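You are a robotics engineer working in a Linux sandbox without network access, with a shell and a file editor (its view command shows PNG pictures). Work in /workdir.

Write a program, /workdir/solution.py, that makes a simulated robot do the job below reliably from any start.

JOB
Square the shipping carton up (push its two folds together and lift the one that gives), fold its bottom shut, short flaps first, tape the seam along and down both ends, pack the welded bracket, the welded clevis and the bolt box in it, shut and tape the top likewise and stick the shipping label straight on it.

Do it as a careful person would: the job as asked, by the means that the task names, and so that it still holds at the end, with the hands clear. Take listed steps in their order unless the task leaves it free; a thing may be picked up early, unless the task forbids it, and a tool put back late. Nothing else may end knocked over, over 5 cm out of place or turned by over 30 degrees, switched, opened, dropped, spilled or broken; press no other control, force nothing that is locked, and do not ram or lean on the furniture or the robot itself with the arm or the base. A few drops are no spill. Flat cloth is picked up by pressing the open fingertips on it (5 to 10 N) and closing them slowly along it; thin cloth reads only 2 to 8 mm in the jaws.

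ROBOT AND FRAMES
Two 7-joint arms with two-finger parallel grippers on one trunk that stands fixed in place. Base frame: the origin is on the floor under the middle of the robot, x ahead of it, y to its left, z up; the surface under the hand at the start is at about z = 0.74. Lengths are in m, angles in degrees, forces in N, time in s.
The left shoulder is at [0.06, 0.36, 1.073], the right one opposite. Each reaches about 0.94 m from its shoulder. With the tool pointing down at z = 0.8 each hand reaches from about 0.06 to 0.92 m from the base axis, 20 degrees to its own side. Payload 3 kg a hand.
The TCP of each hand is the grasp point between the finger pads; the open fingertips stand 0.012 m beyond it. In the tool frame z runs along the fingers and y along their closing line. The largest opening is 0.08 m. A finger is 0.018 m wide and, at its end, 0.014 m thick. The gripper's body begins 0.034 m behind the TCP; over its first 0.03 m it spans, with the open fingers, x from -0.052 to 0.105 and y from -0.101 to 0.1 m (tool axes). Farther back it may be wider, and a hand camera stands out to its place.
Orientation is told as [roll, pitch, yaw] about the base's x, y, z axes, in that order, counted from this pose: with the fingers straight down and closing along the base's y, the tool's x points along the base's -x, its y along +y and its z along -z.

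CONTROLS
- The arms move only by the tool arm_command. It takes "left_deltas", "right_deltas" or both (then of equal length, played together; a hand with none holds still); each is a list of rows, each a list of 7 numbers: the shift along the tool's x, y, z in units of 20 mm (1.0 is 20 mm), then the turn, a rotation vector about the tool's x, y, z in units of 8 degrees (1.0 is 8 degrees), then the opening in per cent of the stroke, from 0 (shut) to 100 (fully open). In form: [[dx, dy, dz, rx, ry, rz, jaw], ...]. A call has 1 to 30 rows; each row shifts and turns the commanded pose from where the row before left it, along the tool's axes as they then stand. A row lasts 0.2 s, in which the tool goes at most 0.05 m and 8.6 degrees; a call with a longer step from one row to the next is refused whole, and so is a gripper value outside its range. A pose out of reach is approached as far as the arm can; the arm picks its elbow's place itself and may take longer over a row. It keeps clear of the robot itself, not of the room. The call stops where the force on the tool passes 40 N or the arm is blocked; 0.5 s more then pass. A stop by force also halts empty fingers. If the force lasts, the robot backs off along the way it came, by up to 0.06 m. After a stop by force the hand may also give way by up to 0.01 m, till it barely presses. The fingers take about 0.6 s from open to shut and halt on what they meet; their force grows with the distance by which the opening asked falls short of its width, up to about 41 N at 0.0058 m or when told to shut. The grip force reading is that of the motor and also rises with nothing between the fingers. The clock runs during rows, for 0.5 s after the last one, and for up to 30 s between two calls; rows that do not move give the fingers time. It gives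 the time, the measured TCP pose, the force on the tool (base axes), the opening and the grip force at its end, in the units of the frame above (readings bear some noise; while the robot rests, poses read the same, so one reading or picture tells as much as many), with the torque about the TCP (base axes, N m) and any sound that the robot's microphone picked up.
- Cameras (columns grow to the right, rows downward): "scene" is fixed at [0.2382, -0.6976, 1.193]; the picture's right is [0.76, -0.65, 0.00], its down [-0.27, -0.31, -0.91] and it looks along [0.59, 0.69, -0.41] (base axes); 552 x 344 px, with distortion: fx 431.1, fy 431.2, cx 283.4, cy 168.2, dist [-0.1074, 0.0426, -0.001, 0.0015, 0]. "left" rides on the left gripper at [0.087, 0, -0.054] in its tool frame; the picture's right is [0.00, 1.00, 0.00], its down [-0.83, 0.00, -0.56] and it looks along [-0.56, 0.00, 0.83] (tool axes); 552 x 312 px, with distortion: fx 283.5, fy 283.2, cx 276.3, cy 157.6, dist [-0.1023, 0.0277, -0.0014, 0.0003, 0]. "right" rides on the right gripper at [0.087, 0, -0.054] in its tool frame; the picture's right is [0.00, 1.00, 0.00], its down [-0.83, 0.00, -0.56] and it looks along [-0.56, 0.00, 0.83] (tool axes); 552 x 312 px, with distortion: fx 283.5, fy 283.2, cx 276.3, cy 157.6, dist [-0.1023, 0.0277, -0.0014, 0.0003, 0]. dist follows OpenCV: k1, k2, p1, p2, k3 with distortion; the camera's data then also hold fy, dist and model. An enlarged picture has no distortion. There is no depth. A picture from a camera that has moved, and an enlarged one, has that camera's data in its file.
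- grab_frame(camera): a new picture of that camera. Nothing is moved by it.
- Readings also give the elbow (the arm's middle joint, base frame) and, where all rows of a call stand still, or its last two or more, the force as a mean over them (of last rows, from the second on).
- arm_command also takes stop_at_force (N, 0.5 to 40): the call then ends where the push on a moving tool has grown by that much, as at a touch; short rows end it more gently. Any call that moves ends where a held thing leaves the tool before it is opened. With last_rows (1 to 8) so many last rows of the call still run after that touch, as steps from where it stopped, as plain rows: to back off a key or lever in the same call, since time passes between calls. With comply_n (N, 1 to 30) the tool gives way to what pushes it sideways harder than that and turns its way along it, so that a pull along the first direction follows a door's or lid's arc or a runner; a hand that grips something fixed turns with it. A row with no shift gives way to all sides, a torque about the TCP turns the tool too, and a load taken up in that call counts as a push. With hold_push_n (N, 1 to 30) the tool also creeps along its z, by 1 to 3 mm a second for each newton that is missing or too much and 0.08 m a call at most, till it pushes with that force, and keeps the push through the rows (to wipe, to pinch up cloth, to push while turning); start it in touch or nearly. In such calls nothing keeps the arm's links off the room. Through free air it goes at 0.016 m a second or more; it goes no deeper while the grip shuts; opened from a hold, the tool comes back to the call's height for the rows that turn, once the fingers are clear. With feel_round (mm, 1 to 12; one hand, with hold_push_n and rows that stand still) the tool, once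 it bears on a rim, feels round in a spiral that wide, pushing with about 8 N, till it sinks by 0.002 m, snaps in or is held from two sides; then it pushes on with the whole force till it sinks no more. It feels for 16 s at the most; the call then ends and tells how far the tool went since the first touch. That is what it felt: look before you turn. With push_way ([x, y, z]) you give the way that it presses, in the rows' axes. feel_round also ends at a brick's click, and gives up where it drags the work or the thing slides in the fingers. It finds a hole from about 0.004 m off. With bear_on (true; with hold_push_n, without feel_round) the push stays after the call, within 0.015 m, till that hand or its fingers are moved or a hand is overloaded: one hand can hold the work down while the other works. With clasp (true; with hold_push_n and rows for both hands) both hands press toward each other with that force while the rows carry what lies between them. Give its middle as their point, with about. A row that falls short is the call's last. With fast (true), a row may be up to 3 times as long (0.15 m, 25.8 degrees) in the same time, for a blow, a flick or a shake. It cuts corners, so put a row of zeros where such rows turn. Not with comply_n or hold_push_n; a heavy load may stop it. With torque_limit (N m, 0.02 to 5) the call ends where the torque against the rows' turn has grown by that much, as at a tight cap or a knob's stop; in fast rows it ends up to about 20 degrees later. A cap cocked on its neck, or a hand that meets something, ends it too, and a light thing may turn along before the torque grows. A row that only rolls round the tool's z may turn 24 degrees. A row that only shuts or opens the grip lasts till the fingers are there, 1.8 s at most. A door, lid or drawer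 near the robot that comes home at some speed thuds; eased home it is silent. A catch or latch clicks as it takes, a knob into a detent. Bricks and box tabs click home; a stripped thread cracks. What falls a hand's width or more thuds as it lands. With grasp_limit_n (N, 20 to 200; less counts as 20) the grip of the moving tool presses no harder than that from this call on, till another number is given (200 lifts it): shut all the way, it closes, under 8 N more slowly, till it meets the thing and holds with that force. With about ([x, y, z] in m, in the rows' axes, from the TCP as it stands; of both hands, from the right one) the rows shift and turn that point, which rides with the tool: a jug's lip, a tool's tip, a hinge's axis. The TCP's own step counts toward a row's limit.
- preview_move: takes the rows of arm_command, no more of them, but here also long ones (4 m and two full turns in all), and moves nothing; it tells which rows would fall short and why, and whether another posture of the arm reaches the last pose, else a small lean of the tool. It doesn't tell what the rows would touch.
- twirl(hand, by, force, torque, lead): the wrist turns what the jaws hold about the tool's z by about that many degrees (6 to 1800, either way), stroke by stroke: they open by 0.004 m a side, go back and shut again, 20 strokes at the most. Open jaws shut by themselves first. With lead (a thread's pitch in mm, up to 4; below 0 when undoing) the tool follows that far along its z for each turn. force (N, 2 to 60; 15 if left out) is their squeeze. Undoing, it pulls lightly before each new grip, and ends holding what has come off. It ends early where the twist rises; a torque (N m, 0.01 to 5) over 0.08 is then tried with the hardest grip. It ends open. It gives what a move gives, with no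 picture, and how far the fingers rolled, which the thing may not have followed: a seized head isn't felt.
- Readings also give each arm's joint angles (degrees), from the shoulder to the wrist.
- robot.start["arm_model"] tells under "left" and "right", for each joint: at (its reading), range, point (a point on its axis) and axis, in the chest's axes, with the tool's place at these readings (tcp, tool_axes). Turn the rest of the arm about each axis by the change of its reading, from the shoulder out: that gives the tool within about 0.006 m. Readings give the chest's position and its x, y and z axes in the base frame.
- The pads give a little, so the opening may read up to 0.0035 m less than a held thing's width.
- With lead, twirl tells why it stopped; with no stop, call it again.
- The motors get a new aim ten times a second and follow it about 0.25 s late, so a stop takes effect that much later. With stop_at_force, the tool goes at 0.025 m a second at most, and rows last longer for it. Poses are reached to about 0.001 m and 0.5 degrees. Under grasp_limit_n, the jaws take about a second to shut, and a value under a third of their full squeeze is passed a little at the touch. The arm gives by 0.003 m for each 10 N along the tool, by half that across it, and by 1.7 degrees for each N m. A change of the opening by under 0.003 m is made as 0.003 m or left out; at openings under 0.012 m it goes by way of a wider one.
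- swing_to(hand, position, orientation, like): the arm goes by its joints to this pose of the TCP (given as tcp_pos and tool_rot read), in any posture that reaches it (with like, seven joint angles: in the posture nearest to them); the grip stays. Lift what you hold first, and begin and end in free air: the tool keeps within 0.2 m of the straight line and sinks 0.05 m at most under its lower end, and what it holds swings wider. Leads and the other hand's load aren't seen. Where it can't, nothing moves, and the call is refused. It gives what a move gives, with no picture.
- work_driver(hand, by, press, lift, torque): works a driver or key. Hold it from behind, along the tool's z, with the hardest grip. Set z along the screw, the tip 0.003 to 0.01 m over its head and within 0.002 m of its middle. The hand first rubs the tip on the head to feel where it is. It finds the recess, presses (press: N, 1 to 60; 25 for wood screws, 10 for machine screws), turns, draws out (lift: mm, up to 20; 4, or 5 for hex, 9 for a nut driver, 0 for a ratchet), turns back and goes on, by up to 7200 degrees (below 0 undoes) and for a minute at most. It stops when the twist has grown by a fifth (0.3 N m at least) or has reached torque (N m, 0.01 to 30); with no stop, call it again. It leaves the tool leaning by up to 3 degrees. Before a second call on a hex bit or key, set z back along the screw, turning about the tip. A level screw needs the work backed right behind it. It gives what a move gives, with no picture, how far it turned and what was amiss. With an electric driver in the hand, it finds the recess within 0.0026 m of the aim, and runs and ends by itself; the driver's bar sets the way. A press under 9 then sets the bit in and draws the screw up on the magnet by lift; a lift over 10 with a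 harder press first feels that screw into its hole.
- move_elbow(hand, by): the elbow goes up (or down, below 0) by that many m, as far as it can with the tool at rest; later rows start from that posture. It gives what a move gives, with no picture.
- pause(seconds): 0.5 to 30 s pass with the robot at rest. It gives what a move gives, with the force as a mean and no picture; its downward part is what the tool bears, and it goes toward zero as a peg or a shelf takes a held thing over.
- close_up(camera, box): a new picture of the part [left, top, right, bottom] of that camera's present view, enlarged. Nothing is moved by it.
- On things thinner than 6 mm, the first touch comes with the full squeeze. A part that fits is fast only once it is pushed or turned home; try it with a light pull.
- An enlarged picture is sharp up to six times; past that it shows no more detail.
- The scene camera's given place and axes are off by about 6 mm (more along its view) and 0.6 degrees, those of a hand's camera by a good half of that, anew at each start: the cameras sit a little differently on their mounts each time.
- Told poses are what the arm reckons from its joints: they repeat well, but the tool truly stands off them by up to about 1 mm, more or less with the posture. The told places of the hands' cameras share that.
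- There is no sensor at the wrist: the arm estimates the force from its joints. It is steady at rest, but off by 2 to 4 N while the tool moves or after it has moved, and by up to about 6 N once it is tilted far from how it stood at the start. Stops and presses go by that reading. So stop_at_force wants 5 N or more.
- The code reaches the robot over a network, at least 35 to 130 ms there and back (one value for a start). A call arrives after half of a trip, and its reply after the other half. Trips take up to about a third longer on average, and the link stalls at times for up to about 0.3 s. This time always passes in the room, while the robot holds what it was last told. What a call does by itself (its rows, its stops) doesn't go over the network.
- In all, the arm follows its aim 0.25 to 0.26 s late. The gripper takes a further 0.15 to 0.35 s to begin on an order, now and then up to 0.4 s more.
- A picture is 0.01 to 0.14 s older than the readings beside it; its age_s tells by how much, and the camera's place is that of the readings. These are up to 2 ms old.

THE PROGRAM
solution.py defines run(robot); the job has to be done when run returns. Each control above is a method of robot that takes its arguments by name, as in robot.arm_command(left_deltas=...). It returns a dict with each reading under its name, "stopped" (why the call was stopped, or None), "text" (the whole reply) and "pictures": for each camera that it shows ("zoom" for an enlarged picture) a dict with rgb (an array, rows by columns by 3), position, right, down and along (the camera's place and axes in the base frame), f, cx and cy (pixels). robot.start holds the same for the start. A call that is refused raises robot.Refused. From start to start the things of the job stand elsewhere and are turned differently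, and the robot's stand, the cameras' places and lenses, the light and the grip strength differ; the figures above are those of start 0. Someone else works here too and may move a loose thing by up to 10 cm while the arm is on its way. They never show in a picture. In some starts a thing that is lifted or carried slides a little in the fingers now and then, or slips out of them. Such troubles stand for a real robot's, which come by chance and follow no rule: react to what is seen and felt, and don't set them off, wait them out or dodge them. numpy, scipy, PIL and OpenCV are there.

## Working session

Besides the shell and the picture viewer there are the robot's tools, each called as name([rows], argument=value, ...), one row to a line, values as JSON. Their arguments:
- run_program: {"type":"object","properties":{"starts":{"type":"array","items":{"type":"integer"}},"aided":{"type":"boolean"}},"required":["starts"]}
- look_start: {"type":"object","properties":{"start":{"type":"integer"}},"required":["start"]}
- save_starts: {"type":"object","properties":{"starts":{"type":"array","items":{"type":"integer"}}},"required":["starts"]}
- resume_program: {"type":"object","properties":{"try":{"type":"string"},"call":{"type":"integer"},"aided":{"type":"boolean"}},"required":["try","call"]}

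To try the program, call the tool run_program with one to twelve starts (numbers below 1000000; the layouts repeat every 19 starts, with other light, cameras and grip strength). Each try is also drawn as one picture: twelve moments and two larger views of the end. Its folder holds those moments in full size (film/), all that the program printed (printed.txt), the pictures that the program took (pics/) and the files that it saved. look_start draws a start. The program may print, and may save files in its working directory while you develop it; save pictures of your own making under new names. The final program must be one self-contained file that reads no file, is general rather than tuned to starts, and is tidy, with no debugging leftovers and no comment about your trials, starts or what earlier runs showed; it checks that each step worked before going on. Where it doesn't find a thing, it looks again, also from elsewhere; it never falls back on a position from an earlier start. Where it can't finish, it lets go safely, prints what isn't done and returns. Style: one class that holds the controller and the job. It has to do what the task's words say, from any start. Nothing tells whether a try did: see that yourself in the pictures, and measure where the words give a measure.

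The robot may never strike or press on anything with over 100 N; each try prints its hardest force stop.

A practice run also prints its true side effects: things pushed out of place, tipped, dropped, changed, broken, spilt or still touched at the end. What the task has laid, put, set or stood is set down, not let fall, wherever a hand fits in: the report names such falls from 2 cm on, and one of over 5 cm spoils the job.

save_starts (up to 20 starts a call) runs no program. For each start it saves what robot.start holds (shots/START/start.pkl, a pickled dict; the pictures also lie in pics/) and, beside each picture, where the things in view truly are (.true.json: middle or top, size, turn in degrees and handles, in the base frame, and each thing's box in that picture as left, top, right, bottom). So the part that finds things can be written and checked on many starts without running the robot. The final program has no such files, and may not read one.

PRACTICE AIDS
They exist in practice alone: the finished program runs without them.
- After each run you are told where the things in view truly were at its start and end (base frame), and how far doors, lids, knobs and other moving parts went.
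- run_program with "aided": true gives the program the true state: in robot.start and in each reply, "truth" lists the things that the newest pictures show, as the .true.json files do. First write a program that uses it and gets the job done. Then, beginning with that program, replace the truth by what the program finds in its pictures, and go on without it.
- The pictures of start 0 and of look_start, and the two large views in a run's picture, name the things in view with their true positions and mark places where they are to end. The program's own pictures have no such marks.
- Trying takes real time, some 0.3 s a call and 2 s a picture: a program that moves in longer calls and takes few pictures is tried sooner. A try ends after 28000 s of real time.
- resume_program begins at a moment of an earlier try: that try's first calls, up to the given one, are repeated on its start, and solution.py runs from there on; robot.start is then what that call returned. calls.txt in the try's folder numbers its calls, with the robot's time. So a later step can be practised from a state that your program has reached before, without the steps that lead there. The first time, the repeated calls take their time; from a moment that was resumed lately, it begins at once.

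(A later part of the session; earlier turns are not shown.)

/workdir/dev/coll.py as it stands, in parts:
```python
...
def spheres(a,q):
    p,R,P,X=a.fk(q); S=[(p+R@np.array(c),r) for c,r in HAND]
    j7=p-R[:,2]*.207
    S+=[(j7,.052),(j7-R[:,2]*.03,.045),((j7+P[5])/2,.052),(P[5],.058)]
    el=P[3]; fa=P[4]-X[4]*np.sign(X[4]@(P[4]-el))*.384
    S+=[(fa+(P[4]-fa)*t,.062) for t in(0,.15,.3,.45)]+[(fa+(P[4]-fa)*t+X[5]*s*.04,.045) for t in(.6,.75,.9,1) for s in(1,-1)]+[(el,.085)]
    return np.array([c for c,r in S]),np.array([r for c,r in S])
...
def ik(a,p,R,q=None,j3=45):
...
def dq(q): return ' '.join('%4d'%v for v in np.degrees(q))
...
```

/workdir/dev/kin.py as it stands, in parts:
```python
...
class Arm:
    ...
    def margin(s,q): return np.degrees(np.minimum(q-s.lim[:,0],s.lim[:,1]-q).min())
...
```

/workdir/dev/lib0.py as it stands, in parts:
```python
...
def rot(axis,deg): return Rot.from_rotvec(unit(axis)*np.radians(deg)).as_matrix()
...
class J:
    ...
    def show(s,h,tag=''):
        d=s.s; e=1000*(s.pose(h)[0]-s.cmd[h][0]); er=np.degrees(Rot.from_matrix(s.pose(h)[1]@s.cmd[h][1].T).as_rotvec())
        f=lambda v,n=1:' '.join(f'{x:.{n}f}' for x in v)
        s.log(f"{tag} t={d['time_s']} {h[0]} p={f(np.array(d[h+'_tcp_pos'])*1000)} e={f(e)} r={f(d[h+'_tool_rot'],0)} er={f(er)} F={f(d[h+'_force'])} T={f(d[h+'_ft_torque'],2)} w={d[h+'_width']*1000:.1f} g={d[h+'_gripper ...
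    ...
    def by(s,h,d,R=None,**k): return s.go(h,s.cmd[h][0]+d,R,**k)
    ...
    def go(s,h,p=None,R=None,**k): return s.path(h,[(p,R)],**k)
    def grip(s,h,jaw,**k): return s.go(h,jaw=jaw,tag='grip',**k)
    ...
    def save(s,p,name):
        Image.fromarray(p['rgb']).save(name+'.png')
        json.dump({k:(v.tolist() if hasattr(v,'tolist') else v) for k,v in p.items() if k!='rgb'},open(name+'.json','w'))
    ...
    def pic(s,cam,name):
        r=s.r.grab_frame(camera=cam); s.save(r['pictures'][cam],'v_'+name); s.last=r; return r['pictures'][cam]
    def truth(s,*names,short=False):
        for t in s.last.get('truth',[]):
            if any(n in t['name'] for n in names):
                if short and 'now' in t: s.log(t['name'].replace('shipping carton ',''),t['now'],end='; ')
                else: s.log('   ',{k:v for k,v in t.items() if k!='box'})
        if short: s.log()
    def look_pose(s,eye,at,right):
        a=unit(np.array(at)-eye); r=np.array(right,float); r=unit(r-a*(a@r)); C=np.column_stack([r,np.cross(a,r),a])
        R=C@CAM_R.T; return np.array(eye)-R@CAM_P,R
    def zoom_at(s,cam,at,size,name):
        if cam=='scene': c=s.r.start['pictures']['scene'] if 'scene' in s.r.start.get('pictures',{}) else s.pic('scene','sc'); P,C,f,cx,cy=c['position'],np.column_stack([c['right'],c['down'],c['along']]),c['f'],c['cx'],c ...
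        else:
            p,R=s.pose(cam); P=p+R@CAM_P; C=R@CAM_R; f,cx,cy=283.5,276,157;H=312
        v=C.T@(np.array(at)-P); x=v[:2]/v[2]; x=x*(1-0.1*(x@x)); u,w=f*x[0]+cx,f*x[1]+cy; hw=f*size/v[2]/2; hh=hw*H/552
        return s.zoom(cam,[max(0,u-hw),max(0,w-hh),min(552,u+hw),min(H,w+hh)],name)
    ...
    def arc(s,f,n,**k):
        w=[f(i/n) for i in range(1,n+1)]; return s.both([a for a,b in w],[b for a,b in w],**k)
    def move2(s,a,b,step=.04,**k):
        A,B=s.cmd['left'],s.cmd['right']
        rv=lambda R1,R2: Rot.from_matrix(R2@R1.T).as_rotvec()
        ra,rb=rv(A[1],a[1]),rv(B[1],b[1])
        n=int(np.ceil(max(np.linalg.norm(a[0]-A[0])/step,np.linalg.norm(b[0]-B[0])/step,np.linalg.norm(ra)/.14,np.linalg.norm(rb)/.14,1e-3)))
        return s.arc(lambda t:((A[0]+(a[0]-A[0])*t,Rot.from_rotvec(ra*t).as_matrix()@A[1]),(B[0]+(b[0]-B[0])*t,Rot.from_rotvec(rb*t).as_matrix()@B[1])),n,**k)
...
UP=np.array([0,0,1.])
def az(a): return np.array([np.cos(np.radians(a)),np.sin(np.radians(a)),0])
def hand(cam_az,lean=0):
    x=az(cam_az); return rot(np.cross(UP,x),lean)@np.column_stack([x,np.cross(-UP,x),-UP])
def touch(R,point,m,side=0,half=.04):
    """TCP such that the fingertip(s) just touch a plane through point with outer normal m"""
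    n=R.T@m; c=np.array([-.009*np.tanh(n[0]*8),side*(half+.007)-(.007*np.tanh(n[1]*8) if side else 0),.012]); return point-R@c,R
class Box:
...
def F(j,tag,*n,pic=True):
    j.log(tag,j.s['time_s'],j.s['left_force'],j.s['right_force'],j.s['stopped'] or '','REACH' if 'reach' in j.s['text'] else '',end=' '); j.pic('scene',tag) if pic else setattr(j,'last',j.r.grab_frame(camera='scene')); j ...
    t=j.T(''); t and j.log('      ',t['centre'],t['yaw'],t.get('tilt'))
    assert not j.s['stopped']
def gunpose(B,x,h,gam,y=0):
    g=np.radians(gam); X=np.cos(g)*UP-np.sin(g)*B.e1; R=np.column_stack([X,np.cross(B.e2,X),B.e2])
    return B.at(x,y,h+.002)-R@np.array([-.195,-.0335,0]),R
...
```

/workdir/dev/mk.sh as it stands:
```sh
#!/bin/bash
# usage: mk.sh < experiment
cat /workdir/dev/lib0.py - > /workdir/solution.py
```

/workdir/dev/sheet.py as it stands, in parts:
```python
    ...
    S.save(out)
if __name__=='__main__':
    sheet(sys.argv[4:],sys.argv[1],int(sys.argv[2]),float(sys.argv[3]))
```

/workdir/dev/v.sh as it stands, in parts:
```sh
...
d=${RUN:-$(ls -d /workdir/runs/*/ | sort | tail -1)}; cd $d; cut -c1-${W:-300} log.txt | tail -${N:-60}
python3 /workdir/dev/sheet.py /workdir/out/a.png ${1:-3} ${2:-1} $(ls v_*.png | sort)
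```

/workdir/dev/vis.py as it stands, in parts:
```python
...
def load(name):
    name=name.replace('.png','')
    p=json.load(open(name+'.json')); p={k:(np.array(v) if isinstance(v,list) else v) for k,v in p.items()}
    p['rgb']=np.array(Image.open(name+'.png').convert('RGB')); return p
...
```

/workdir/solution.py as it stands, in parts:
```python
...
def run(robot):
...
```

```bash
cd /workdir; for r in 022 023 027 028 029 030 032 034 035; do echo "#### $r"; python3 - <<E
s=open('runs/${r}_start0/solution.py').read()
i=s.rfind('def run(')
print(s[i:])
E
done
```

```text
#### 022
def run(robot):
    j=J(robot); tau=6; RL=rot([1,0,0],-tau)@rpy([0,0,-90]); RR=rot([1,0,0],tau)@rpy([0,0,90]); x=0.654
    show=j.show; j.show=lambda *a:None
    yl=-.075+0.117+.001; yr=-.075-0.2695-.001; zl=.7435+.0105; zr=.7487+.0105
    j.move2((np.array([x,yl+.006,.8]),RL),(np.array([x,yr-.006,.8]),RR)); j.move2((np.array([x,yl+.006,zl]),RL),(np.array([x,yr-.006,zr]),RR),step=.02)
    def at(th,sq):
        t=np.radians(th); d=0.15*(1-np.cos(min(t,1.05))); d2=0.15*(1-np.cos(t))-d
        away=max(0,.041-.058/np.tan(t))+np.interp(th,[95,120],[0,.12]); up=np.interp(th,[100,120],[0,.1])
        return (np.array([x-.5*up,yl-sq*np.cos(min(t,1.5))-d+away,zl+up]),RL),(np.array([x,yr+d2+sq*np.cos(t),zr+.15*(np.sin(t)-np.sin(np.radians(2)))-sq*np.sin(t)]),RR)
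    sq=0; th0=2
    j.move2(*at(2,0))
    for th,ft in[(2,12),(2.5,22),(5,24),(10,24),(15,22),(20,20),(27,16),(34,14),(41,13),(48,13),(55,13),(61,13),(67,13),(73,13),(80,13),(87,13),(95,13),(103,12),(111,10),(120,8),(130,6),(138,5),(125,5),(110,5),(95,4)]:
        F=np.array(j.s['right_force'][1:])@[-np.cos(np.radians(th0)),np.sin(np.radians(th0))]
        s1=sq+np.clip((ft-F)/2200,-.006,.008)
        j.arc(lambda t:at(th0+(th-th0)*t,sq+(s1-sq)*t),4); sq,th0=s1,th
        L,R=j.pose('left')[0],j.pose('right')[0]
        if th<48: continue
        j.log(th,'sq %.1f'%(sq*1e3),'FL',j.s['left_force'][1:],'FR',j.s['right_force'][1:],'y %.1f %.1f z %.1f'%(L[1]*1e3,R[1]*1e3,R[2]*1e3),j.s['stopped'] or '',end=' ')
        if j.s['stopped']: return
        if th in(61,73,87,103,120,138): j.pic('scene','b%03d'%th); j.truth('left wall','right wall',short=True)
        else: j.log()
    j.by('right',[0,-.005,.03],step=.005)
    j.pic('scene','e'); j.truth('wall',short=True); j.log(j.T(''))

#### 023
def run(robot):
    j=J(robot); show=j.show; j.show=lambda *a:None
    j.by('left',[0,.01,.08]); j.by('right',[0,-.08,0.02])
    c=np.array([.654,-.169,.74+.085]); 
    a,b=clasp(c+[0,0,.06],.114+.03,-45); j.jaw={'left':70,'right':70}; j.move2(a,b)
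    j.move2(*clasp(c,.114+.015,-45)); j.show=show
    j.move2(*clasp(c,.114-.001,-45),step=.003,tag='touch')
    j.move2(*clasp(c,.114-.006,-45),step=.003,tag='sq'); j.pic('scene','a'); j.truth('wall',short=True)
    j.move2(*clasp(c+[0,0,.09],.114-.006,-45),step=.02,tag='lift'); j.pic('scene','b'); j.truth('wall',short=True)
    j.arc(lambda t:clasp(c+[0,0,.09],.114-.006,-45+90*t),15,tag='turn'); j.pic('scene','c'); j.truth('wall',short=True); j.log(j.T(''))
    c2=np.array([.654+.008,-.169,.74+.1255])
    j.move2(*clasp(c2,.114-.006,45),step=.01,tag='down'); j.pic('scene','d'); j.truth('wall',short=True); j.log(j.T(''))
    j.show=lambda *a:None
    j.move2(*clasp(c2,.114+.02,45),step=.005); j.move2(*clasp(c2+[0,0,.15],.114+.04,0))
    j.pic('scene','e'); j.truth('carton',short=True); j.log(j.T(''))

#### 027
def run(robot):
    j=J(robot); show=j.show; j.show=lambda *a:None
    c=np.array([.6525,-.169]); j.jaw={'left':100,'right':100}
    def F(tag,*n):
        j.log(tag,j.s['left_force'],j.s['right_force'],j.s['stopped'] or '','REACH' if 'reach' in j.s['text'] else '',end=' '); j.pic('scene',tag); j.truth(*(n or ['bottom flap']),short=True)
        assert not j.s["stopped"]
    B=Box(c,-90,.866)
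    S=lambda *a,**k:(B.short(-1,*a,lean=0,lat=0,**k),B.short(1,*a,lean=0,lat=0,**k))
    j.move2(*[up(P,.08) for P in S(0,off=.015)]); j.move2(*S(0,off=.015),step=.02); show('left'); show('right'); F('a1')
    j.move2(*S(0,off=.002),step=.01); th0=0
    for th in(45,90,120):
        j.arc(lambda t:S(th0+(th-th0)*t),8); th0=th; F('b%03d'%th)
    j.arc(lambda t:S(120-65*t,off=.004*t),8); j.move2(*[up(P,.08) for P in S(55,off=.004)]); F('c0','bottom flap','wall'); j.log(j.T(''))
    j.jaw['right']=40
    j.move2((np.array([.6,.1,1.08]),hand(100,15)),(np.array([c[0]-.075,c[1],1.05]),hand(-90)))
    j.go('right',[c[0]-.074,c[1],.972]); j.grip('right',0)
    p,R=j.cmd['right']; c3=np.r_[c,p[2]]
    j.path('right',[(c3+rot([0,0,1],a)@(p-c3),rot([0,0,1],a)@R) for a in np.arange(5,71,5)])
    j.grip('right',60); j.by('right',[0,0,.07]); F('c1','wall'); j.log(j.T(''))
    B=boxof(j); R=hand(B.a-90); j.log(B.c,B.a); j.jaw['right']=100
    j.move2(up(B.long(1,0,off=.06,lean=55),.08),(B.at(0,-.04,.11),R)); j.move2(B.long(1,0,off=.015,lean=55),(B.at(0,-.04,.06),R))
    j.go('right',B.at(0,-.04,.012-.002),step=.008); F('c2')
    th0=0; j.go('left',*B.long(1,0,off=.002,lean=55))
    for th in(15,40,70):
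        j.path('left',[B.long(1,t,lean=55) for t in np.linspace(th0,th,6)[1:]]); th0=th; F('d%03d'%th)
    j.by('right',[0,0,.1],step=.02); F('e0'); j.log(j.T(''))

#### 028
def run(robot):
    j=J(robot); show=j.show; j.show=lambda *a:None
    B=Box([.6471,-.1679],-20,.866); R=hand(B.a-90); j.jaw={'left':100,'right':100}
    j.move2(up(B.long(1,0,off=.06,lean=55),.08),(B.at(0,-.04,.11),R)); j.move2(B.long(1,0,r=.066,off=.015,lean=55),(B.at(0,-.04,.06),R))
    j.go('right',B.at(0,-.04,.012-.002),step=.008); F(j,'c2')
    j.go('right',B.at(0,-.04,.012-.02),step=.005); F(j,'c3')
    P=lambda t:B.long(1,t,lean=55,r=np.interp(t,[0,50,90],[.066,.048,.048]))
    th0=0; j.go('left',*B.long(1,0,r=.066,off=.002,lean=55))
    for th in(15,30,50):
        j.path('left',[P(t) for t in np.linspace(th0,th,6)[1:]]); th0=th; F(j,'d%03d'%th)
    j.by('right',[0,0,.12],step=.02); F(j,'e0')
    j.move2(P(50),up(B.long(-1,0,off=.06,lean=55),.1)); j.move2(P(50),B.long(-1,0,off=.012,lean=55,r=.066)); j.move2(P(50),B.long(-1,0,off=.002,lean=55,r=.066)); F(j,'e1')
    Q=lambda t:B.long(-1,t,lean=55,r=np.interp(t,[0,50,90],[.066,.048,.048]))
    j.arc(lambda t:(P(50+20*t),Q(50*t)),10); F(j,'f0')
    j.arc(lambda t:(P(70+22*t),Q(50+42*t)),10); F(j,'f1')
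    j.arc(lambda t:(up(P(92-50*t),.01*t),up(Q(92-50*t),.01*t)),8); F(j,'f2')

#### 029
def run(robot):
    j=J(robot); show=j.show; j.show=lambda *a:None
    B=Box([.645,-.177],-20,.866); j.jaw={'left':80,'right':100}
    L,Rr=j.cmd['left'],j.cmd['right']
    j.move2(up(L,.08),up(Rr,.08))
    u=az(10); v=az(100); G=np.array([.744,-.456,.769]); R=hand(190)
    j.move2((B.at(-.055,0,.11),hand(130,30)),(G+u*.03+[0,0,.13],R))
    j.pic('right','g0'); j.zoom_at('right',G+u*.125-v*.035,.14,'g1')
    g=G-u*.053-v*.017
    j.go('right',g+[0,0,.08]); j.go('right',g,step=.02); j.grip('right',0); show('right','gun')
    j.by('right',[0,0,.2]); show('right','up')
    j.pic('right','g2')
    P=gunpose(B,.17,.06,-15)
    j.go('right',[.7,-.42,1.1],hand(230,0)); j.go('right',*P); show('right','ready'); F(j,'h0'); j.pic('right','h1'); j.pic('left','h2')
    p,R=j.cmd['left']; j.go('left',B.at(-.055,0,.06),step=.02)
    for h in(.03,.017,.014,.011):
        j.go('left',B.at(-.055,0,h),step=.006); F(j,'i%03d'%(100-h*1000),'flap',pic=h<.012)

#### 030
def run(robot):
    j=J(robot); show=j.show; j.show=lambda *a:None
    B=Box([.645,-.177],-20,.866); j.jaw={'left':100,'right':0}
    j.go('right',[.62,-.40,1.03],gunpose(B,0,0,60)[1]); show('right','a'); 
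    j.go('right',*gunpose(B,.135,.08,0,-.12)); show('right','b')
    p,R,w=hold(B,43,off=.06); j.go('left',p,R,jaw=w); j.go('left',hold(B,43,off=.008)[0],step=.015); F(j,'a0',pic=False)
    for a,b in((43,65),(65,90)):
        jawpath(j,'left',[hold(B,t) for t in np.linspace(a,b,9)]); F(j,'a%d'%b,pic=False)
    j.by('left',[0,0,-.005],step=.002); F(j,'b0','flap')
    j.go('right',*gunpose(B,.145,.03,-12)); show('right','c'); j.go('right',*gunpose(B,.14,-.05,-15),step=.02); show('right','d'); F(j,'b1')
    for x in(.126,.123,.120):
        j.go('right',*gunpose(B,x,-.05,-15),step=.004); F(j,'c%03d'%(1000-x*1000),pic=False)
    j.pic('left','d0'); j.zoom_at('scene',B.at(.11,0,-.02),.3,'d1')
    j.go('right',*gunpose(B,.120,-.002,-15),step=.006); F(j,'d2',pic=False); show('right')
    j.path('right',[gunpose(B,.11+.0095*np.cos(t),-.002+.0115*np.sin(t),-15+10*t) for t in np.radians(np.arange(15,91,15))]); F(j,'d3',pic=False); show('right')
    j.go('right',*gunpose(B,.02,.0095,0),step=.008); F(j,'d4'); show('right'); j.pic('left','e0'); j.zoom_at('scene',B.at(.06,0,0),.3,'e1')

#### 032
def run(robot):
    j=J(robot); show=j.show; j.show=lambda *a:None
    B=Box([.645,-.177],-20,.866); B.c[2]-=.0015
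    def go(W,tag='',**k):
        j.path('right',W,step=.008,**k); f=np.array(j.s['right_force']); p,R=j.pose('right'); r=p+R@[-.195,-.0335,0]-B.at(0,0,.002)
        j.log(tag,j.s['time_s'],'at %.1f %.1f'%(r@B.e1*1e3,r[2]*1e3),'F %.1f %.1f'%(f@B.e1,f[2]),'L',j.s['left_force'],[l for l in j.s['text'].split('\n') if 'heard' in l or 'stop' in l or 'reach' in l],np.round(j.s['right_joint angles']))
        assert not j.s['stopped']
    G=lambda *a,**k:gunpush(B,*a,**k)
    go([G(.135,-.07,-25,0,0)],'near'); go([G(.1225,-.07,-25,0)],'touch')
    for h in(-.055,-.04,-.02,-.002): go([G(.1225,h,-25,0)],'wall')
    go([G(.1105+.0125*np.cos(np.radians(t)),.0125*np.sin(np.radians(t)),-25+t*.1,t,F=6) for t in range(10,91,10)],'edge')
    for x,g in((.09,-10),(.05,-5),(.0,0)): go([G(x,.012,g,90)],'top')
    F(j,'a0'); j.by('left',[0,0,.03],step=.01); F(j,'a1'); j.zoom_at('scene',B.at(0,0,0),.3,'a2')
    j.jaw['left']=100; P=B.long(1,90,r=.024,lean=45); j.path('left',[(j.cmd['left'][0]+B.e2*.06,None),up(P,.03)]); j.go('left',*up(P,.004),step=.01); j.go('left',*up(P,-.005),step=.003); F(j,'b0')
    for x,g in((-.05,15),(-.1105,35)): go([G(x,.012,g,90)],'top')
    go([G(-.1105+.0125*np.cos(np.radians(t)),.0125*np.sin(np.radians(t)),35+(t-90)*.25,t,F=6) for t in range(100,181,10)],'edge')
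    for h in(-.02,-.04,-.06): go([G(-.1225,h,58,180)],'wall')
    F(j,'c0'); j.zoom_at('scene',B.at(-.11,0,-.02),.22,'c1')
    go([G(-.1225,-.06,48,180,6)],'tilt')
    for g in(41,33,25):
        go([G(-.1105,-.035,g,180,6,pt=(-.1845,-.0085))],'cut%d'%g)
    j.zoom_at('scene',B.at(-.11,0,-.02),.22,'d0')
    go([G(-.16,-.05,30,180,0)],'away'); j.zoom_at('scene',B.at(-.11,0,-.02),.22,'d1'); F(j,'d2')

#### 034
def run(robot):
    j=J(robot); show=j.show; j.show=lambda *a:None
    B=Box([.645,-.177],-20,.866); B.c[2]-=.0015
    def go(W,tag='',**k):
        j.path('right',W,step=.008,**k); f=np.array(j.s['right_force']); p,R=j.pose('right'); r=p+R@[-.195,-.0335,0]-B.at(0,0,.002)
        j.log(tag,j.s['time_s'],'at %.1f %.1f'%(r@B.e1*1e3,r[2]*1e3),'F %.1f %.1f'%(f@B.e1,f[2]),'T %.2f'%(np.array(j.s['right_ft_torque'])@B.e2),'L',j.s['left_force'],[l for l in j.s['text'].split('\n') if 'heard' in l or 'stop' in l or 'reach' in l],np.round(j.s['right_joint angles']))
    G=lambda *a,**k:gunpush(B,*a,**k)
    j.cmd['right']=G(0,.012,0,90)
    for x,g in((-.05,10),(-.107,20)): go([G(x,.012,g,90)],'top')
    go([G(-.115,.013,25,90,0),G(-.127,.008,35,90,0)],'edge'); j.zoom_at('scene',B.at(-.11,0,0),.16,'a0')
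    go([G(-.132,-.006,48,90,0)],'edge'); j.zoom_at('scene',B.at(-.11,0,0),.16,'a1')
    go([G(-.132,-.02,48,90,0)],'edge'); j.zoom_at('scene',B.at(-.11,0,0),.16,'a2')
    for x in(-.128,-.124,-.121,-.118): go([G(x,-.02,48,90,0)],'in')
    j.zoom_at('scene',B.at(-.11,0,-.01),.16,'a3')
    for h in(-.024,-.03,-.04,-.05,-.06):
        go([G(-.118,h,48,90,0)],'down')
        if j.s['stopped'] or j.s['right_force'][2]>12: break
    j.zoom_at('scene',B.at(-.11,0,-.02),.16,'a4'); j.pic('scene','a5')

#### 035
def run(robot):
    j=J(robot); show=j.show; j.show=lambda *a:None
    B=Box([.645,-.177],-20,.866); B.c[2]-=.0015
    def go(W,tag='',**k):
        j.path('right',W,step=.008,**k); f=np.array(j.s['right_force']); p,R=j.pose('right'); r=p+R@[-.195,-.0335,0]-B.at(0,0,.002)
        j.log(tag,j.s['time_s'],'at %.1f %.1f'%(r@B.e1*1e3,r[2]*1e3),'F %.1f %.1f'%(f@B.e1,f[2]),'T %.2f'%(np.array(j.s['right_ft_torque'])@B.e2),'L',j.s['left_force'],[l for l in j.s['text'].split('\n') if 'heard' in l or 'stop' in l or 'reach' in l],np.round(j.s['right_joint angles']))
    G=lambda *a,**k:gunpush(B,*a,**k)
    j.cmd['right']=G(-.118,-.06,48,90,0)
    for g in(41,33,25,15):
        go([G(-.1135,-.035,g,180,6,pt=(-.1845,-.0085))],'cut%d'%g); j.zoom_at('scene',B.at(-.11,0,-.03),.2,'d%02d'%(60-g))
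    go([G(-.16,-.06,25,180,0)],'away'); j.zoom_at('scene',B.at(-.11,0,-.02),.22,'e1')
    go([G(-.17,.05,0,180,0)],'away'); go([G(-.05,.08,0,180,0,)],'away'); j.by('right',-B.e2*.2)
    j.by('left',[0,0,.08])
    j.go('left',*j.look_pose(B.at(-.27,.05,.1),B.at(-.11,0,-.03),B.e2)); j.pic('left','f0'); j.zoom_at('left',B.at(-.11,0,-.02),.16,'f1')
    j.go('left',*j.look_pose(B.at(0,.08,.25),B.at(0,0,0),B.e1)); j.pic('left','f2'); F(j,'f3')
```

View /workdir/start0/pics/000_scene.png

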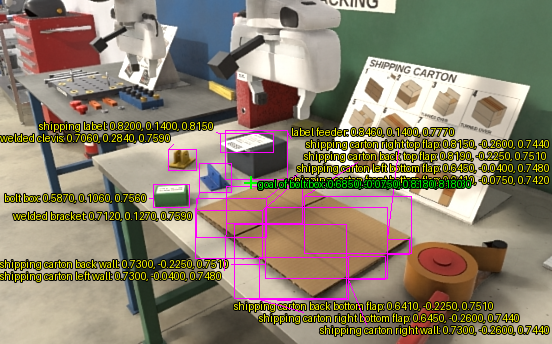

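```bash
cd /workdir; ls shots/0 shots/0/pics; python3 - <<'E'
import json,glob
for f in sorted(glob.glob('shots/0/pics/*.true.json')):
    d=json.load(open(f)); 
    for t in (d if isinstance(d,list) else d.get('things',d)):
        if 'scene' in f: print({k:v for k,v in t.items() if k!='box'})
E
```

```text
shots/0:
pics
start.pkl

shots/0/pics:
000_left.json
000_left.png
000_left.true.json
000_right.json
000_right.png
000_right.true.json
000_scene.json
000_scene.png
000_scene.true.json
{'name': 'shipping carton', 'centre': [0.73, -0.075, 0.742], 'size': [0.22, 0.101, 0.004], 'yaw': -90.0, 'tilt': 0, 'foot_top_z': [0.74, 0.743]}
{'name': 'welded bracket', 'centre': [0.712, 0.127, 0.759], 'size': [0.08, 0.05, 0.038], 'yaw': -101.0, 'tilt': 0, 'foot_top_z': [0.74, 0.778]}
{'name': 'shipping carton inside', 'top': [0.685, -0.075, 0.818], 'size': [0.208, 0.138], 'yaw': -90.0}
{'name': 'welded clevis', 'centre': [0.706, 0.284, 0.759], 'size': [0.066, 0.048, 0.039], 'yaw': 32.0, 'tilt': 0, 'foot_top_z': [0.74, 0.779]}
{'name': 'bolt box', 'centre': [0.587, 0.106, 0.756], 'size': [0.07, 0.045, 0.032], 'yaw': 147.0, 'tilt': 0, 'foot_top_z': [0.74, 0.772]}
{'name': 'shipping label', 'centre': [0.82, 0.14, 0.815], 'size': [0.076, 0.114, 0.0], 'yaw': -90.0, 'tilt': 0, 'foot_top_z': [0.814, 0.816]}
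{'name': 'shipping carton back bottom flap', 'centre': [0.641, -0.225, 0.751], 'handles': [[0.612, -0.26, 0.751]], 'moves': 'turns', 'axis': [0.0, -1.0, 0.0], 'pivot': [0.679, -0.225, 0.751], 'now': 0.0, 'shut_open': [90.0, 0.0]}
{'name': 'shipping carton right bottom flap', 'centre': [0.645, -0.26, 0.744], 'handles': [[0.615, -0.236, 0.744]], 'moves': 'turns', 'axis': [0.0, 1.0, -0.03], 'pivot': [0.683, -0.26, 0.744], 'now': -0.0, 'shut_open': [90.0, 0.0]}
{'name': 'shipping carton back wall', 'centre': [0.73, -0.225, 0.751], 'moves': 'turns', 'axis': [-1.0, 0.0, 0.0], 'pivot': [0.73, -0.335, 0.749], 'now': 178.0, 'shut_open': [90.0, 0.0]}
{'name': 'shipping carton right wall', 'centre': [0.73, -0.26, 0.744], 'moves': 'turns', 'axis': [-1.0, 0.0, 0.0], 'pivot': [0.73, -0.185, 0.743], 'now': 2.0, 'shut_open': [90.0, 0.0]}
{'name': 'shipping carton front bottom flap', 'centre': [0.641, -0.075, 0.742], 'handles': [[0.611, -0.039, 0.742]], 'moves': 'turns', 'axis': [0.0, 1.0, 0.0], 'pivot': [0.679, -0.075, 0.742], 'now': 0.0, 'shut_open': [90.0, 0.0]}
{'name': 'shipping carton left bottom flap', 'centre': [0.645, -0.04, 0.748], 'handles': [[0.615, -0.064, 0.749]], 'moves': 'turns', 'axis': [0.0, -1.0, 0.03], 'pivot': [0.683, -0.04, 0.748], 'now': 0.0, 'shut_open': [90.0, 0.0]}
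{'name': 'shipping carton back top flap', 'centre': [0.819, -0.225, 0.751], 'handles': [[0.849, -0.225, 0.751]], 'moves': 'turns', 'axis': [0.0, 1.0, 0.0], 'pivot': [0.781, -0.225, 0.751], 'now': 0.0, 'shut_open': [90.0, 0.0]}
{'name': 'shipping carton right top flap', 'centre': [0.815, -0.26, 0.744], 'handles': [[0.845, -0.26, 0.744]], 'moves': 'turns', 'axis': [0.0, -1.0, 0.03], 'pivot': [0.777, -0.26, 0.744], 'now': -0.0, 'shut_open': [90.0, 0.0]}
{'name': 'label feeder', 'centre': [0.846, 0.14, 0.777], 'size': [0.12, 0.118, 0.075], 'yaw': -90.0, 'tilt': 0, 'foot_top_z': [0.74, 0.815]}
{'name': 'shipping carton left wall', 'centre': [0.73, -0.04, 0.748], 'moves': 'turns', 'axis': [-1.0, 0.0, 0.0], 'pivot': [0.73, -0.115, 0.749], 'now': 2.0, 'shut_open': [90.0, 0.0]}
```

```bash
cd /workdir; cat > dev/layouts.py <<'E'
import json,glob,numpy as np,cv2
from PIL import Image
def things(n):
    T={}
    for f in sorted(glob.glob(f'/workdir/shots/{n}/pics/*.true.json')):
        d=json.load(open(f))
        for t in (d if isinstance(d,list) else d.get('things',d)): T[t['name']]=t
    return T
if __name__=='__main__':
    ims=[]
    for n in range(19):
        T=things(n); S=330; im=np.full((int(.55*S),int(1.35*S),3),255,np.uint8)
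        P=lambda x,y:(int((.5-y)*S),int((1.0-x)*S))
        for x in(.52,.6,.7,.8,.9): cv2.line(im,P(x,.5),P(x,-.85),(225,225,225))
        for y in np.arange(-.8,.5,.1): cv2.line(im,P(.45,y),P(1,y),(150,150,150) if abs(y)<.01 else (225,225,225))
        row=f'{n:2d} '
        for k,col in(('shipping carton',(170,120,50)),('welded bracket',(0,0,255)),('welded clevis',(200,180,0)),('bolt box',(0,160,0)),('label feeder',(0,0,0)),('shipping label',(255,0,255)),('tape gun',(255,0,0))):
            t=next((v for m,v in T.items() if m==k or (k=='tape gun' and 'gun' in m and 'size' in v)),None)
            if t is None: row+='   ?  |'; continue
            c=np.array(t['centre'][:2]); a=np.radians(t['yaw']); u=np.array([np.cos(a),np.sin(a)]); v=np.array([-u[1],u[0]]); L,W=t['size'][:2]
            if k=='shipping carton': c=c+u*.075; L,W=.37,.251
            cv2.polylines(im,[np.array([P(*(c+i*u*L/2+j*v*W/2)) for i,j in((1,1),(1,-1),(-1,-1),(-1,1))])],True,col)
            if k!='shipping label': row+='%.2f %5.2f %4.0f |'%(*t['centre'][:2],t['yaw'])
        print(row); cv2.putText(im,str(n),(3,15),0,.5,(0,0,0)); cv2.rectangle(im,(0,0),(im.shape[1]-1,im.shape[0]-1),(0,0,0)); ims.append(im)
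    ims+= [ims[0]*0]*2
    Image.fromarray(np.vstack([np.hstack(ims[i:i+3]) for i in range(0,21,3)])).save('/workdir/out/a.png')
E
python3 dev/layouts.py
```

```text
 0 0.73 -0.07  -90 |0.71  0.13 -101 |0.71  0.28   32 |0.59  0.11  147 |0.85  0.14  -90 |   ?  |
 1 0.74 -0.09  -95 |0.85  0.29  -32 |0.75  0.36 -174 |0.69  0.17  154 |   ?  |   ?  |
 2 0.78 -0.29 -101 |0.73 -0.06 -101 |0.61  0.08  -38 |0.61 -0.07   27 |0.85 -0.06  -90 |   ?  |
 3 0.73 -0.17  -90 |0.70 -0.01  169 |0.65  0.17    1 |0.57  0.07  -69 |   ?  |   ?  |
 4 0.70 -0.17  -73 |0.65  0.19  -88 |0.77  0.25 -128 |0.58  0.01  -92 |0.77  0.05 -118 |   ?  |
 5 0.71 -0.32  -73 |0.69 -0.11   -3 |0.78  0.08  149 |0.72 -0.01  123 |   ?  |   ?  |
 6 0.68 -0.21 -101 |0.67  0.17 -119 |0.68 -0.00   35 |0.82  0.18  114 |0.85 -0.03 -109 |   ?  |
 7 0.69 -0.20  -79 |0.69  0.17  160 |0.81  0.17 -112 |0.68  0.05  170 |   ?  |   ?  |
 8 0.72 -0.09  -84 |0.77  0.33   53 |0.59  0.06  172 |0.65  0.18  -57 |0.82  0.13 -124 |   ?  |
 9 0.73 -0.23  -90 |0.69 -0.06 -128 |0.65  0.13 -104 |0.77  0.12  112 |0.85 -0.01  -90 |   ?  |
10 0.77 -0.17 -101 |0.67  0.05  148 |0.58  0.12 -111 |0.81  0.17   39 |0.85  0.04  -90 |   ?  |
11 0.74 -0.20 -110 |0.69  0.00 -113 |0.76  0.28   50 |0.69  0.15  -27 |0.88  0.05  -93 |   ?  |
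12 0.78 -0.23  -90 |0.70 -0.08 -180 |0.72  0.17   44 |0.77  0.03 -138 |0.90 -0.01  -90 |0.79 -0.61   10 |
13 0.71 -0.20  -62 |0.62  0.03 -163 |0.61  0.27  123 |0.59  0.16   81 |0.80  0.07  -60 |   ?  |
14 0.73 -0.17  -90 |0.72  0.24   88 |0.66  0.15   22 |0.61  0.01  144 |0.85  0.04  -90 |   ?  |
15 0.69 -0.21  -58 |0.61  0.07    7 |0.66 -0.01 -131 |0.83  0.20   26 |0.82  0.03  -75 |   ?  |
16 0.73 -0.23  -90 |0.73  0.08  176 |0.77  0.17  121 |0.58  0.03  146 |   ?  |   ?  |
17 0.67 -0.23  -54 |0.83  0.16  144 |0.70  0.04    2 |0.61 -0.04  111 |   ?  |0.74 -0.64   26 |
18 0.73 -0.28  -90 |0.64 -0.13 -179 |0.63  0.09 -176 |0.71 -0.05  -74 |0.85 -0.06  -90 |0.74 -0.66   10 |
```

View /workdir/out/a.png

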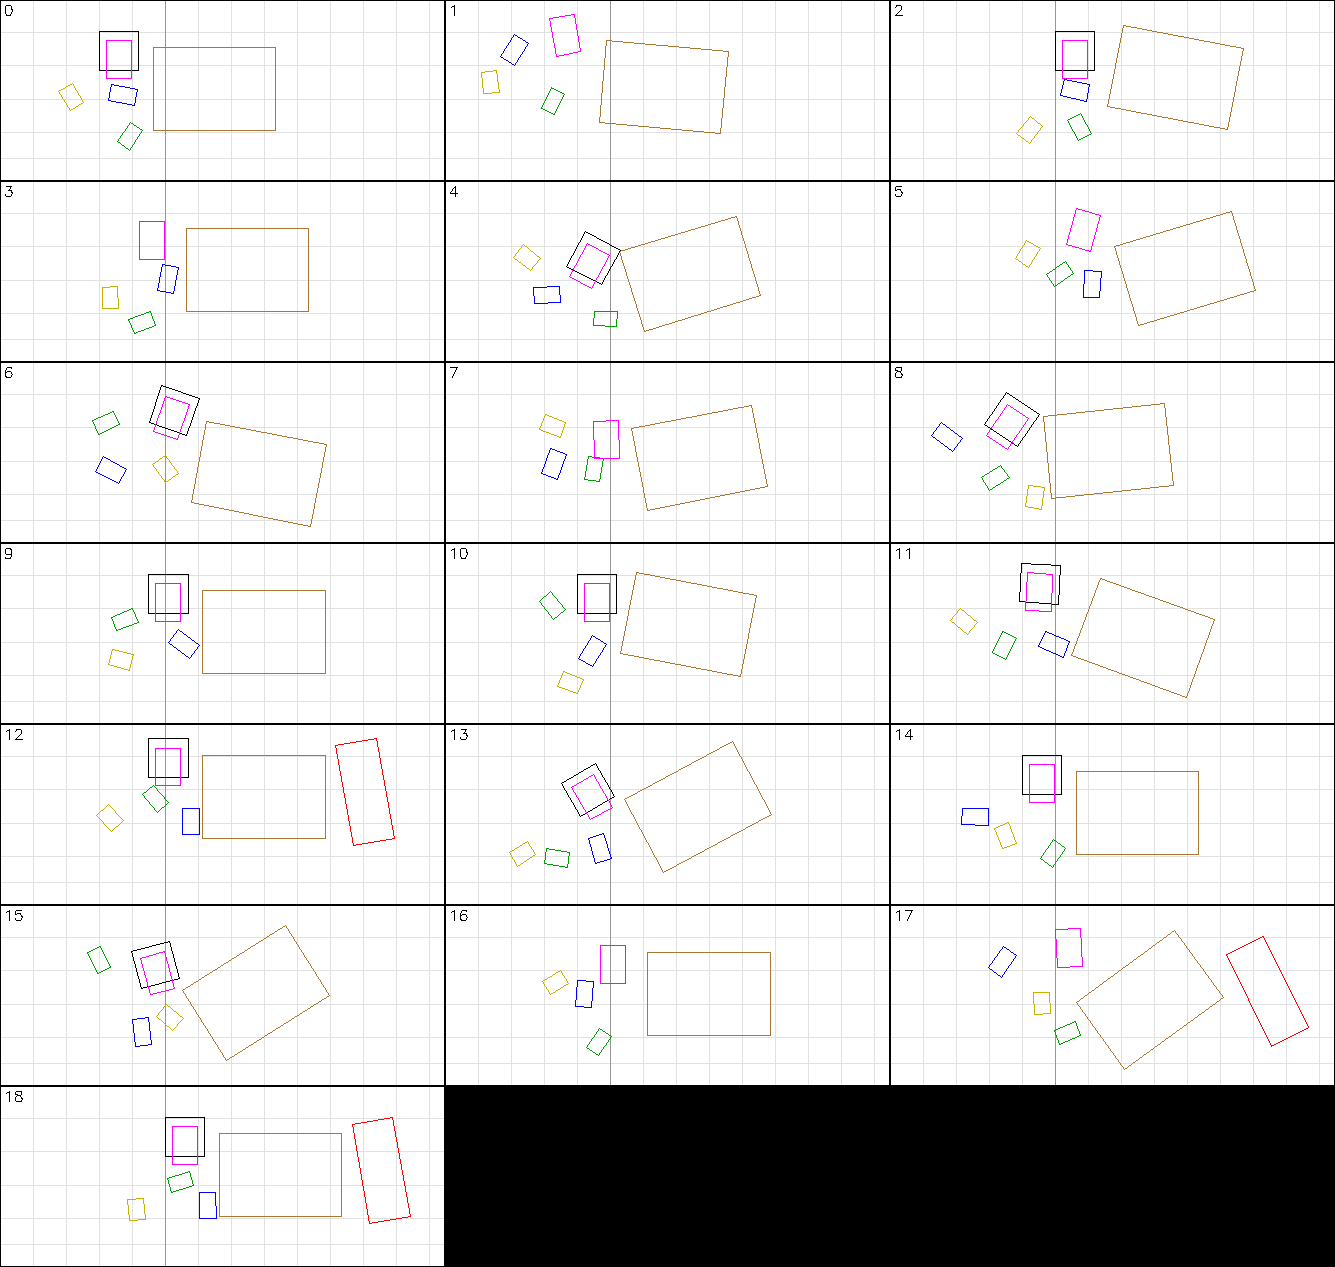

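```bash
cd /workdir
cat > /tmp/t1.py <<'E'
from coll import *
from lib0 import touch
def poses(c,a,phi,beta,cam,gap=.075):
    e2=az(a+90); out=[]; b=np.radians(beta); d=rot(e2,phi)@UP
    for sg in(1,-1):
        n=sg*e2; z=-n*np.cos(b)-d*np.sin(b); x=cam*(n*np.sin(b)-d*np.cos(b)); R=np.column_stack([x,np.cross(z,x),z])
        out.append(touch(R,np.array(c)+n*gap,n))
    return out
def test(a,c,cam,seq,verbose=True):
    q=[L.q0,Rr.q0]
    for i,(h,sg) in enumerate(((L,1),(Rr,-1))):
        for k in (.5,1): q[i],e=ik(h,np.array(c)+[0,sg*.15,.2],hand(180+k*(((a+90*sg*cam)%360)-180)),q[i],30) if 0 else ik(h,np.array(c)+[0,sg*.15,.2],hand(180+k*(((a+90*sg*cam)%360)-180),0),q[i],30)
    for phi,beta,z in seq:
        P=poses([c[0],c[1],z],a,phi,beta,cam); s=''
        for i,h in enumerate((L,Rr)):
            q[i],e=ik(h,*P[i],q[i],30); S=spheres(h,q[i]); s+=f'| {dq(q[i])} e{e*1e3:3.0f} m{h.margin(q[i]):3.0f} lo{(S[0][:,2]-S[1]).min():.3f}'
        print('%4d %3d'%(phi,beta),s)
for a,c in((-15,[.655,-.2,.85]),):
    print('cam in first'); test(a,c,-1,[(0,42,.845),(0,42,.95),(-30,30,.95),(-60,20,.95),(-90,10,.95),(-120,5,.95),(-150,-10,.95),(-180,-42,.95),(-180,-42,.815)])
    print('cam out first'); test(a,c,1,[(0,42,.845),(0,42,.95),(30,10,.95),(60,-5,.95),(90,-10,.95),(120,-20,.95),(150,-22,.95),(180,-22,.95),(180,-22,.815)])
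E
PYTHONPATH=$PYTHONPATH:/workdir/dev python3 /tmp/t1.py
```

```text
cam in first
   0  42 |   11   58   26   74   35   45   75 e  0 m 40 lo0.841|  -30   30   30  123   61   37   47 e  0 m 51 lo0.841
   0  42 |   11   48   26   77   35   51   81 e  0 m 38 lo0.946|  -31   15   29  125   59   47   57 e  0 m 49 lo0.946
 -30  30 |    7   45   30   88   67   37   29 e  0 m 53 lo0.910|  -33   15   30  130   91   47    6 e  0 m 43 lo0.910
 -60  20 |    4   48   30   87   86   47  -16 e  0 m 50 lo0.866|  -37   20   30  131  101   60  -33 e  0 m 43 lo0.866
 -90  10 |    3   55   30   81   84   61  -44 e  0 m 44 lo0.848|  -40   28   30  126   93   72  -63 e  0 m 48 lo0.848
-120   5 |    3   58   29   76   79   67  -71 e  0 m 40 lo0.857|  -41   31   30  123   87   76  -91 e  0 m 51 lo0.857
-150 -10 |    5   59   29   70   62   69  -91 e  0 m 39 lo0.859|  -39   29   30  119   74   72 -113 e  0 m 54 lo0.859
-180 -42 |    8   49   29   77   32   50  -97 e  0 m 50 lo0.903|  -31   15   30  125   59   47 -122 e  0 m 49 lo0.903
-180 -42 |   10   63   29   73   31   44 -104 e  0 m 36 lo0.768|  -30   34   30  121   61   35 -135 e  0 m 52 lo0.768
cam out first
   0  42 |    8   60   30   75   30   44 -102 e  0 m 39 lo0.798|  -31   30   30  123   61   37 -132 e  0 m 51 lo0.798
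   0  42 |    8   49   29   77   32   50  -97 e  0 m 50 lo0.903|  -31   15   30  125   59   47 -122 e  0 m 49 lo0.903
  30  10 |    5   59   29   70   62   69  -91 e  0 m 39 lo0.859|  -39   29   30  119   73   72 -113 e  0 m 54 lo0.859
  60  -5 |    3   58   29   76   79   67  -71 e  0 m 40 lo0.857|  -41   31   30  123   87   76  -91 e  0 m 51 lo0.857
  90 -10 |    3   55   30   81   84   61  -44 e  0 m 44 lo0.848|  -40   28   30  126   93   72  -63 e  0 m 48 lo0.848
 120 -20 |    5   48   30   87   86   47  -16 e  0 m 50 lo0.866|  -37   20   30  131  101   60  -33 e  0 m 43 lo0.866
 150 -22 |    6   48   29   85   70   46   25 e  0 m 50 lo0.903|  -36   19   30  129   89   55    4 e  0 m 45 lo0.903
 180 -22 |    6   52   28   77   56   57   64 e  0 m 46 lo0.916|  -36   22   29  124   74   60   41 e  0 m 50 lo0.916
 180 -22 |    8   68   28   68   54   54   56 e  0 m 31 lo0.781|  -36   42   29  118   72   51   30 e  0 m 56 lo0.781
```

```bash
cd /workdir; cat >> dev/lib0.py <<'E'
def flipposes(c,a,phi,beta,gap):
    e2=az(a+90); out=[]; b=np.radians(beta); d=rot(e2,-phi)@UP
    for sg in(1,-1):
        n=sg*e2; z=-n*np.cos(b)-d*np.sin(b); x=-(n*np.sin(b)-d*np.cos(b)); R=np.column_stack([x,np.cross(z,x),z])
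        out.append(touch(R,np.array(c)+n*gap,n))
    return out
E
dev/mk.sh <<'E'
def run(robot):
    j=J(robot); show=j.show; j.show=lambda *a:None
    B=Box([.646,-.1765],-20,.866); show('left'); show('right')
    j.go('left',[.6,.1,1.1],hand(200,0))
    j.go('right',[.62,-.40,1.03],gunpose(B,0,0,60)[1]); j.go('right',[.68,-.45,1.0],hand(190)); g=np.array([.6948,-.482,.769])
    j.go('right',g+[0,0,.03]); j.go('right',g+[0,0,-.002],step=.005); show('right','gun down'); j.grip('right',100); j.by('right',[0,0,.12]); j.pic('right','a0'); j.truth('gun')
    a=-20; c=np.r_[B.c[:2],.836]; j.jaw={'left':60,'right':60}
    j.move2((c+[0,.22,.2],hand(235,0)),(c+[0,-.22,.2],hand(125,0)))
    j.move2(*flipposes(c+[0,0,.15],a,0,30,.14)); j.move2(*flipposes(c,a,0,30,.095)); F(j,'a1','wall')
    j.move2(*flipposes(c,a,0,30,.075),step=.004); show('left','t'); show('right','t')
    j.move2(*flipposes(c,a,0,30,.069),step=.003); show('left','s'); show('right','s')
    c1=np.r_[.655,-.17,.94]
    j.move2(*flipposes(c1,a,0,30,.069),step=.02); F(j,'a2','wall')
    be=lambda p:np.interp(p,[0,90,120,180],[30,10,0,-45])
    for p0 in(0,60,120):
        j.arc(lambda t:flipposes(c1,a+(p0+60*t)/180*10,p0+60*t,be(p0+60*t),.069),12); F(j,'b%03d'%(p0+60),'wall'); show('left'); show('right')
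    c2=np.r_[.655,-.17,.83]
    j.move2(*flipposes(c2,-10,180,-45,.069),step=.015); F(j,'c0','wall'); show('left'); show('right')
    j.move2(*flipposes(c2-[0,0,.008],-10,180,-45,.069),step=.003); F(j,'c1','wall'); show('left'); show('right')
    j.move2(*flipposes(c2-[0,0,.008],-10,180,-45,.1),step=.005); j.move2(*flipposes(c2+[0,0,.15],-10,180,-45,.13)); F(j,'c2','carton')
    j.go('left',*j.look_pose(np.array([.55,.15,.95]),[.66,.15,.76],[0,-1,0])); j.pic('left','d0'); j.truth('weld','bolt')
    for n in('welded bracket','welded clevis','bolt box'):
        t=[t for t in j.last['truth'] if t['name']==n]
        if t: j.zoom_at('left',t[0]['centre'],.16,'e_'+n[-4:].strip())
E
```

```text
(no output)
```

resume_program(try="035_start0", call=185, aided=true)

```text
start 0: the program ran to its end; ended at 284 s after 34 calls; force stops 0; side effects: none; picture: runs/036_start0/film.png
truly, at the start (base frame, m): shipping carton middle [0.73, -0.075, 0.742], turned -90.0 degrees; welded bracket middle [0.712, 0.127, 0.759], turned -101.0 degrees; shipping carton inside top [0.685, -0.075, 0.818], turned -90.0 degrees; welded clevis middle [0.706, 0.284, 0.759], turned 32.0 degrees; bolt box middle [0.587, 0.106, 0.756], turned 147.0 degrees; shipping label middle [0.82, 0.14, 0.815], turned -90.0 degrees; shipping carton back bottom flap middle [0.641, -0.225, 0.751], turned to 0.0 degrees (shut 90.0, open 0.0); shipping carton right bottom flap middle [0.645, -0.26, 0.744], turned to -0.0 degrees (shut 90.0, open 0.0); shipping carton back wall middle [0.73, -0.225, 0.751], turned to 178.0 degrees (shut 90.0, open 0.0); shipping carton right wall middle [0.73, -0.26, 0.744], turned to 2.0 degrees (shut 90.0, open 0.0); shipping carton front bottom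 flap middle [0.641, -0.075, 0.742], turned to 0.0 degrees (shut 90.0, open 0.0); shipping carton left bottom flap middle [0.645, -0.04, 0.748], turned to 0.0 degrees (shut 90.0, open 0.0); shipping carton back top flap middle [0.819, -0.225, 0.751], turned to 0.0 degrees (shut 90.0, open 0.0); shipping carton right top flap middle [0.815, -0.26, 0.744], turned to -0.0 degrees (shut 90.0, open 0.0); label feeder middle [0.846, 0.14, 0.777], turned -90.0 degrees; shipping carton left wall middle [0.73, -0.04, 0.748], turned to 2.0 degrees (shut 90.0, open 0.0)
truly, at the end (base frame, m): shipping carton middle [0.642, -0.244, 0.792], turned 170.0 degrees; welded bracket middle [0.712, 0.127, 0.759], turned -101.0 degrees; welded clevis middle [0.706, 0.284, 0.759], turned 32.0 degrees; bolt box middle [0.58, 0.118, 0.756], turned 147.0 degrees; shipping label middle [0.82, 0.14, 0.815], turned -90.0 degrees; shipping carton front top flap middle [0.642, -0.244, 0.881], turned to 0.4 degrees (shut 90.0, open 0.0); shipping carton right top flap middle [0.545, -0.149, 0.877], turned to 0.0 degrees (shut 90.0, open 0.0); shipping carton left top flap middle [0.766, -0.187, 0.877], turned to 0.0 degrees (shut 90.0, open 0.0); shipping carton back top flap middle [0.669, -0.093, 0.881], turned to 1.0 degrees (shut 90.0, open 0.0); shipping carton front bottom flap middle [0.648, -0.206, 0.742], turned to 90.2 degrees (shut 90.0, open 0.0); shipping carton right wall middle [0.545, -0.149, 0.792], turned to 90.2 degrees (shut 90.0, open 0.0); shipping carton left wall middle [0.766, -0.187, 0.792], turned to 90.2 degrees (shut 90.0, open 0.0); shipping carton back wall middle [0.669, -0.093, 0.792], turned to 89.8 degrees (shut 90.0, open 0.0); red tape gun middle [0.744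, -0.454, 0.769], turned 10.0 degrees; label feeder middle [0.846, 0.14, 0.777], turned -90.0 degrees
truly, parts that move: shipping carton back bottom flap turns from 90 (shut) to 0 (open) degrees: 0 at the start, 0 to 90.3 on the way, 90.1 at the end; shipping carton right bottom flap turns from 90 (shut) to 0 (open) degrees: -0 at the start, -0 to 89.9 on the way, 89.9 at the end; shipping carton back wall turns from 90 (shut) to 0 (open) degrees: 178 at the start, 89.8 to 178 on the way, 89.8 at the end; shipping carton right wall turns from 90 (shut) to 0 (open) degrees: 2 at the start, 2 to 90.2 on the way, 90.2 at the end; shipping carton front bottom flap turns from 90 (shut) to 0 (open) degrees: 0 at the start, 0 to 90.3 on the way, 90.2 at the end; shipping carton left bottom flap turns from 90 (shut) to 0 (open) degrees: 0 at the start, 0 to 90 on the way, 89.9 at the end; shipping carton back top flap turns from 90 (shut) to 0 (open) degrees: 0 at the start, 0 to 1 on the way, 1 at the end; shipping carton right top flap turns from 90 (shut) to 0 (open) degrees: -0 at the start, -0 to -0 on the way, 0 at the end
```

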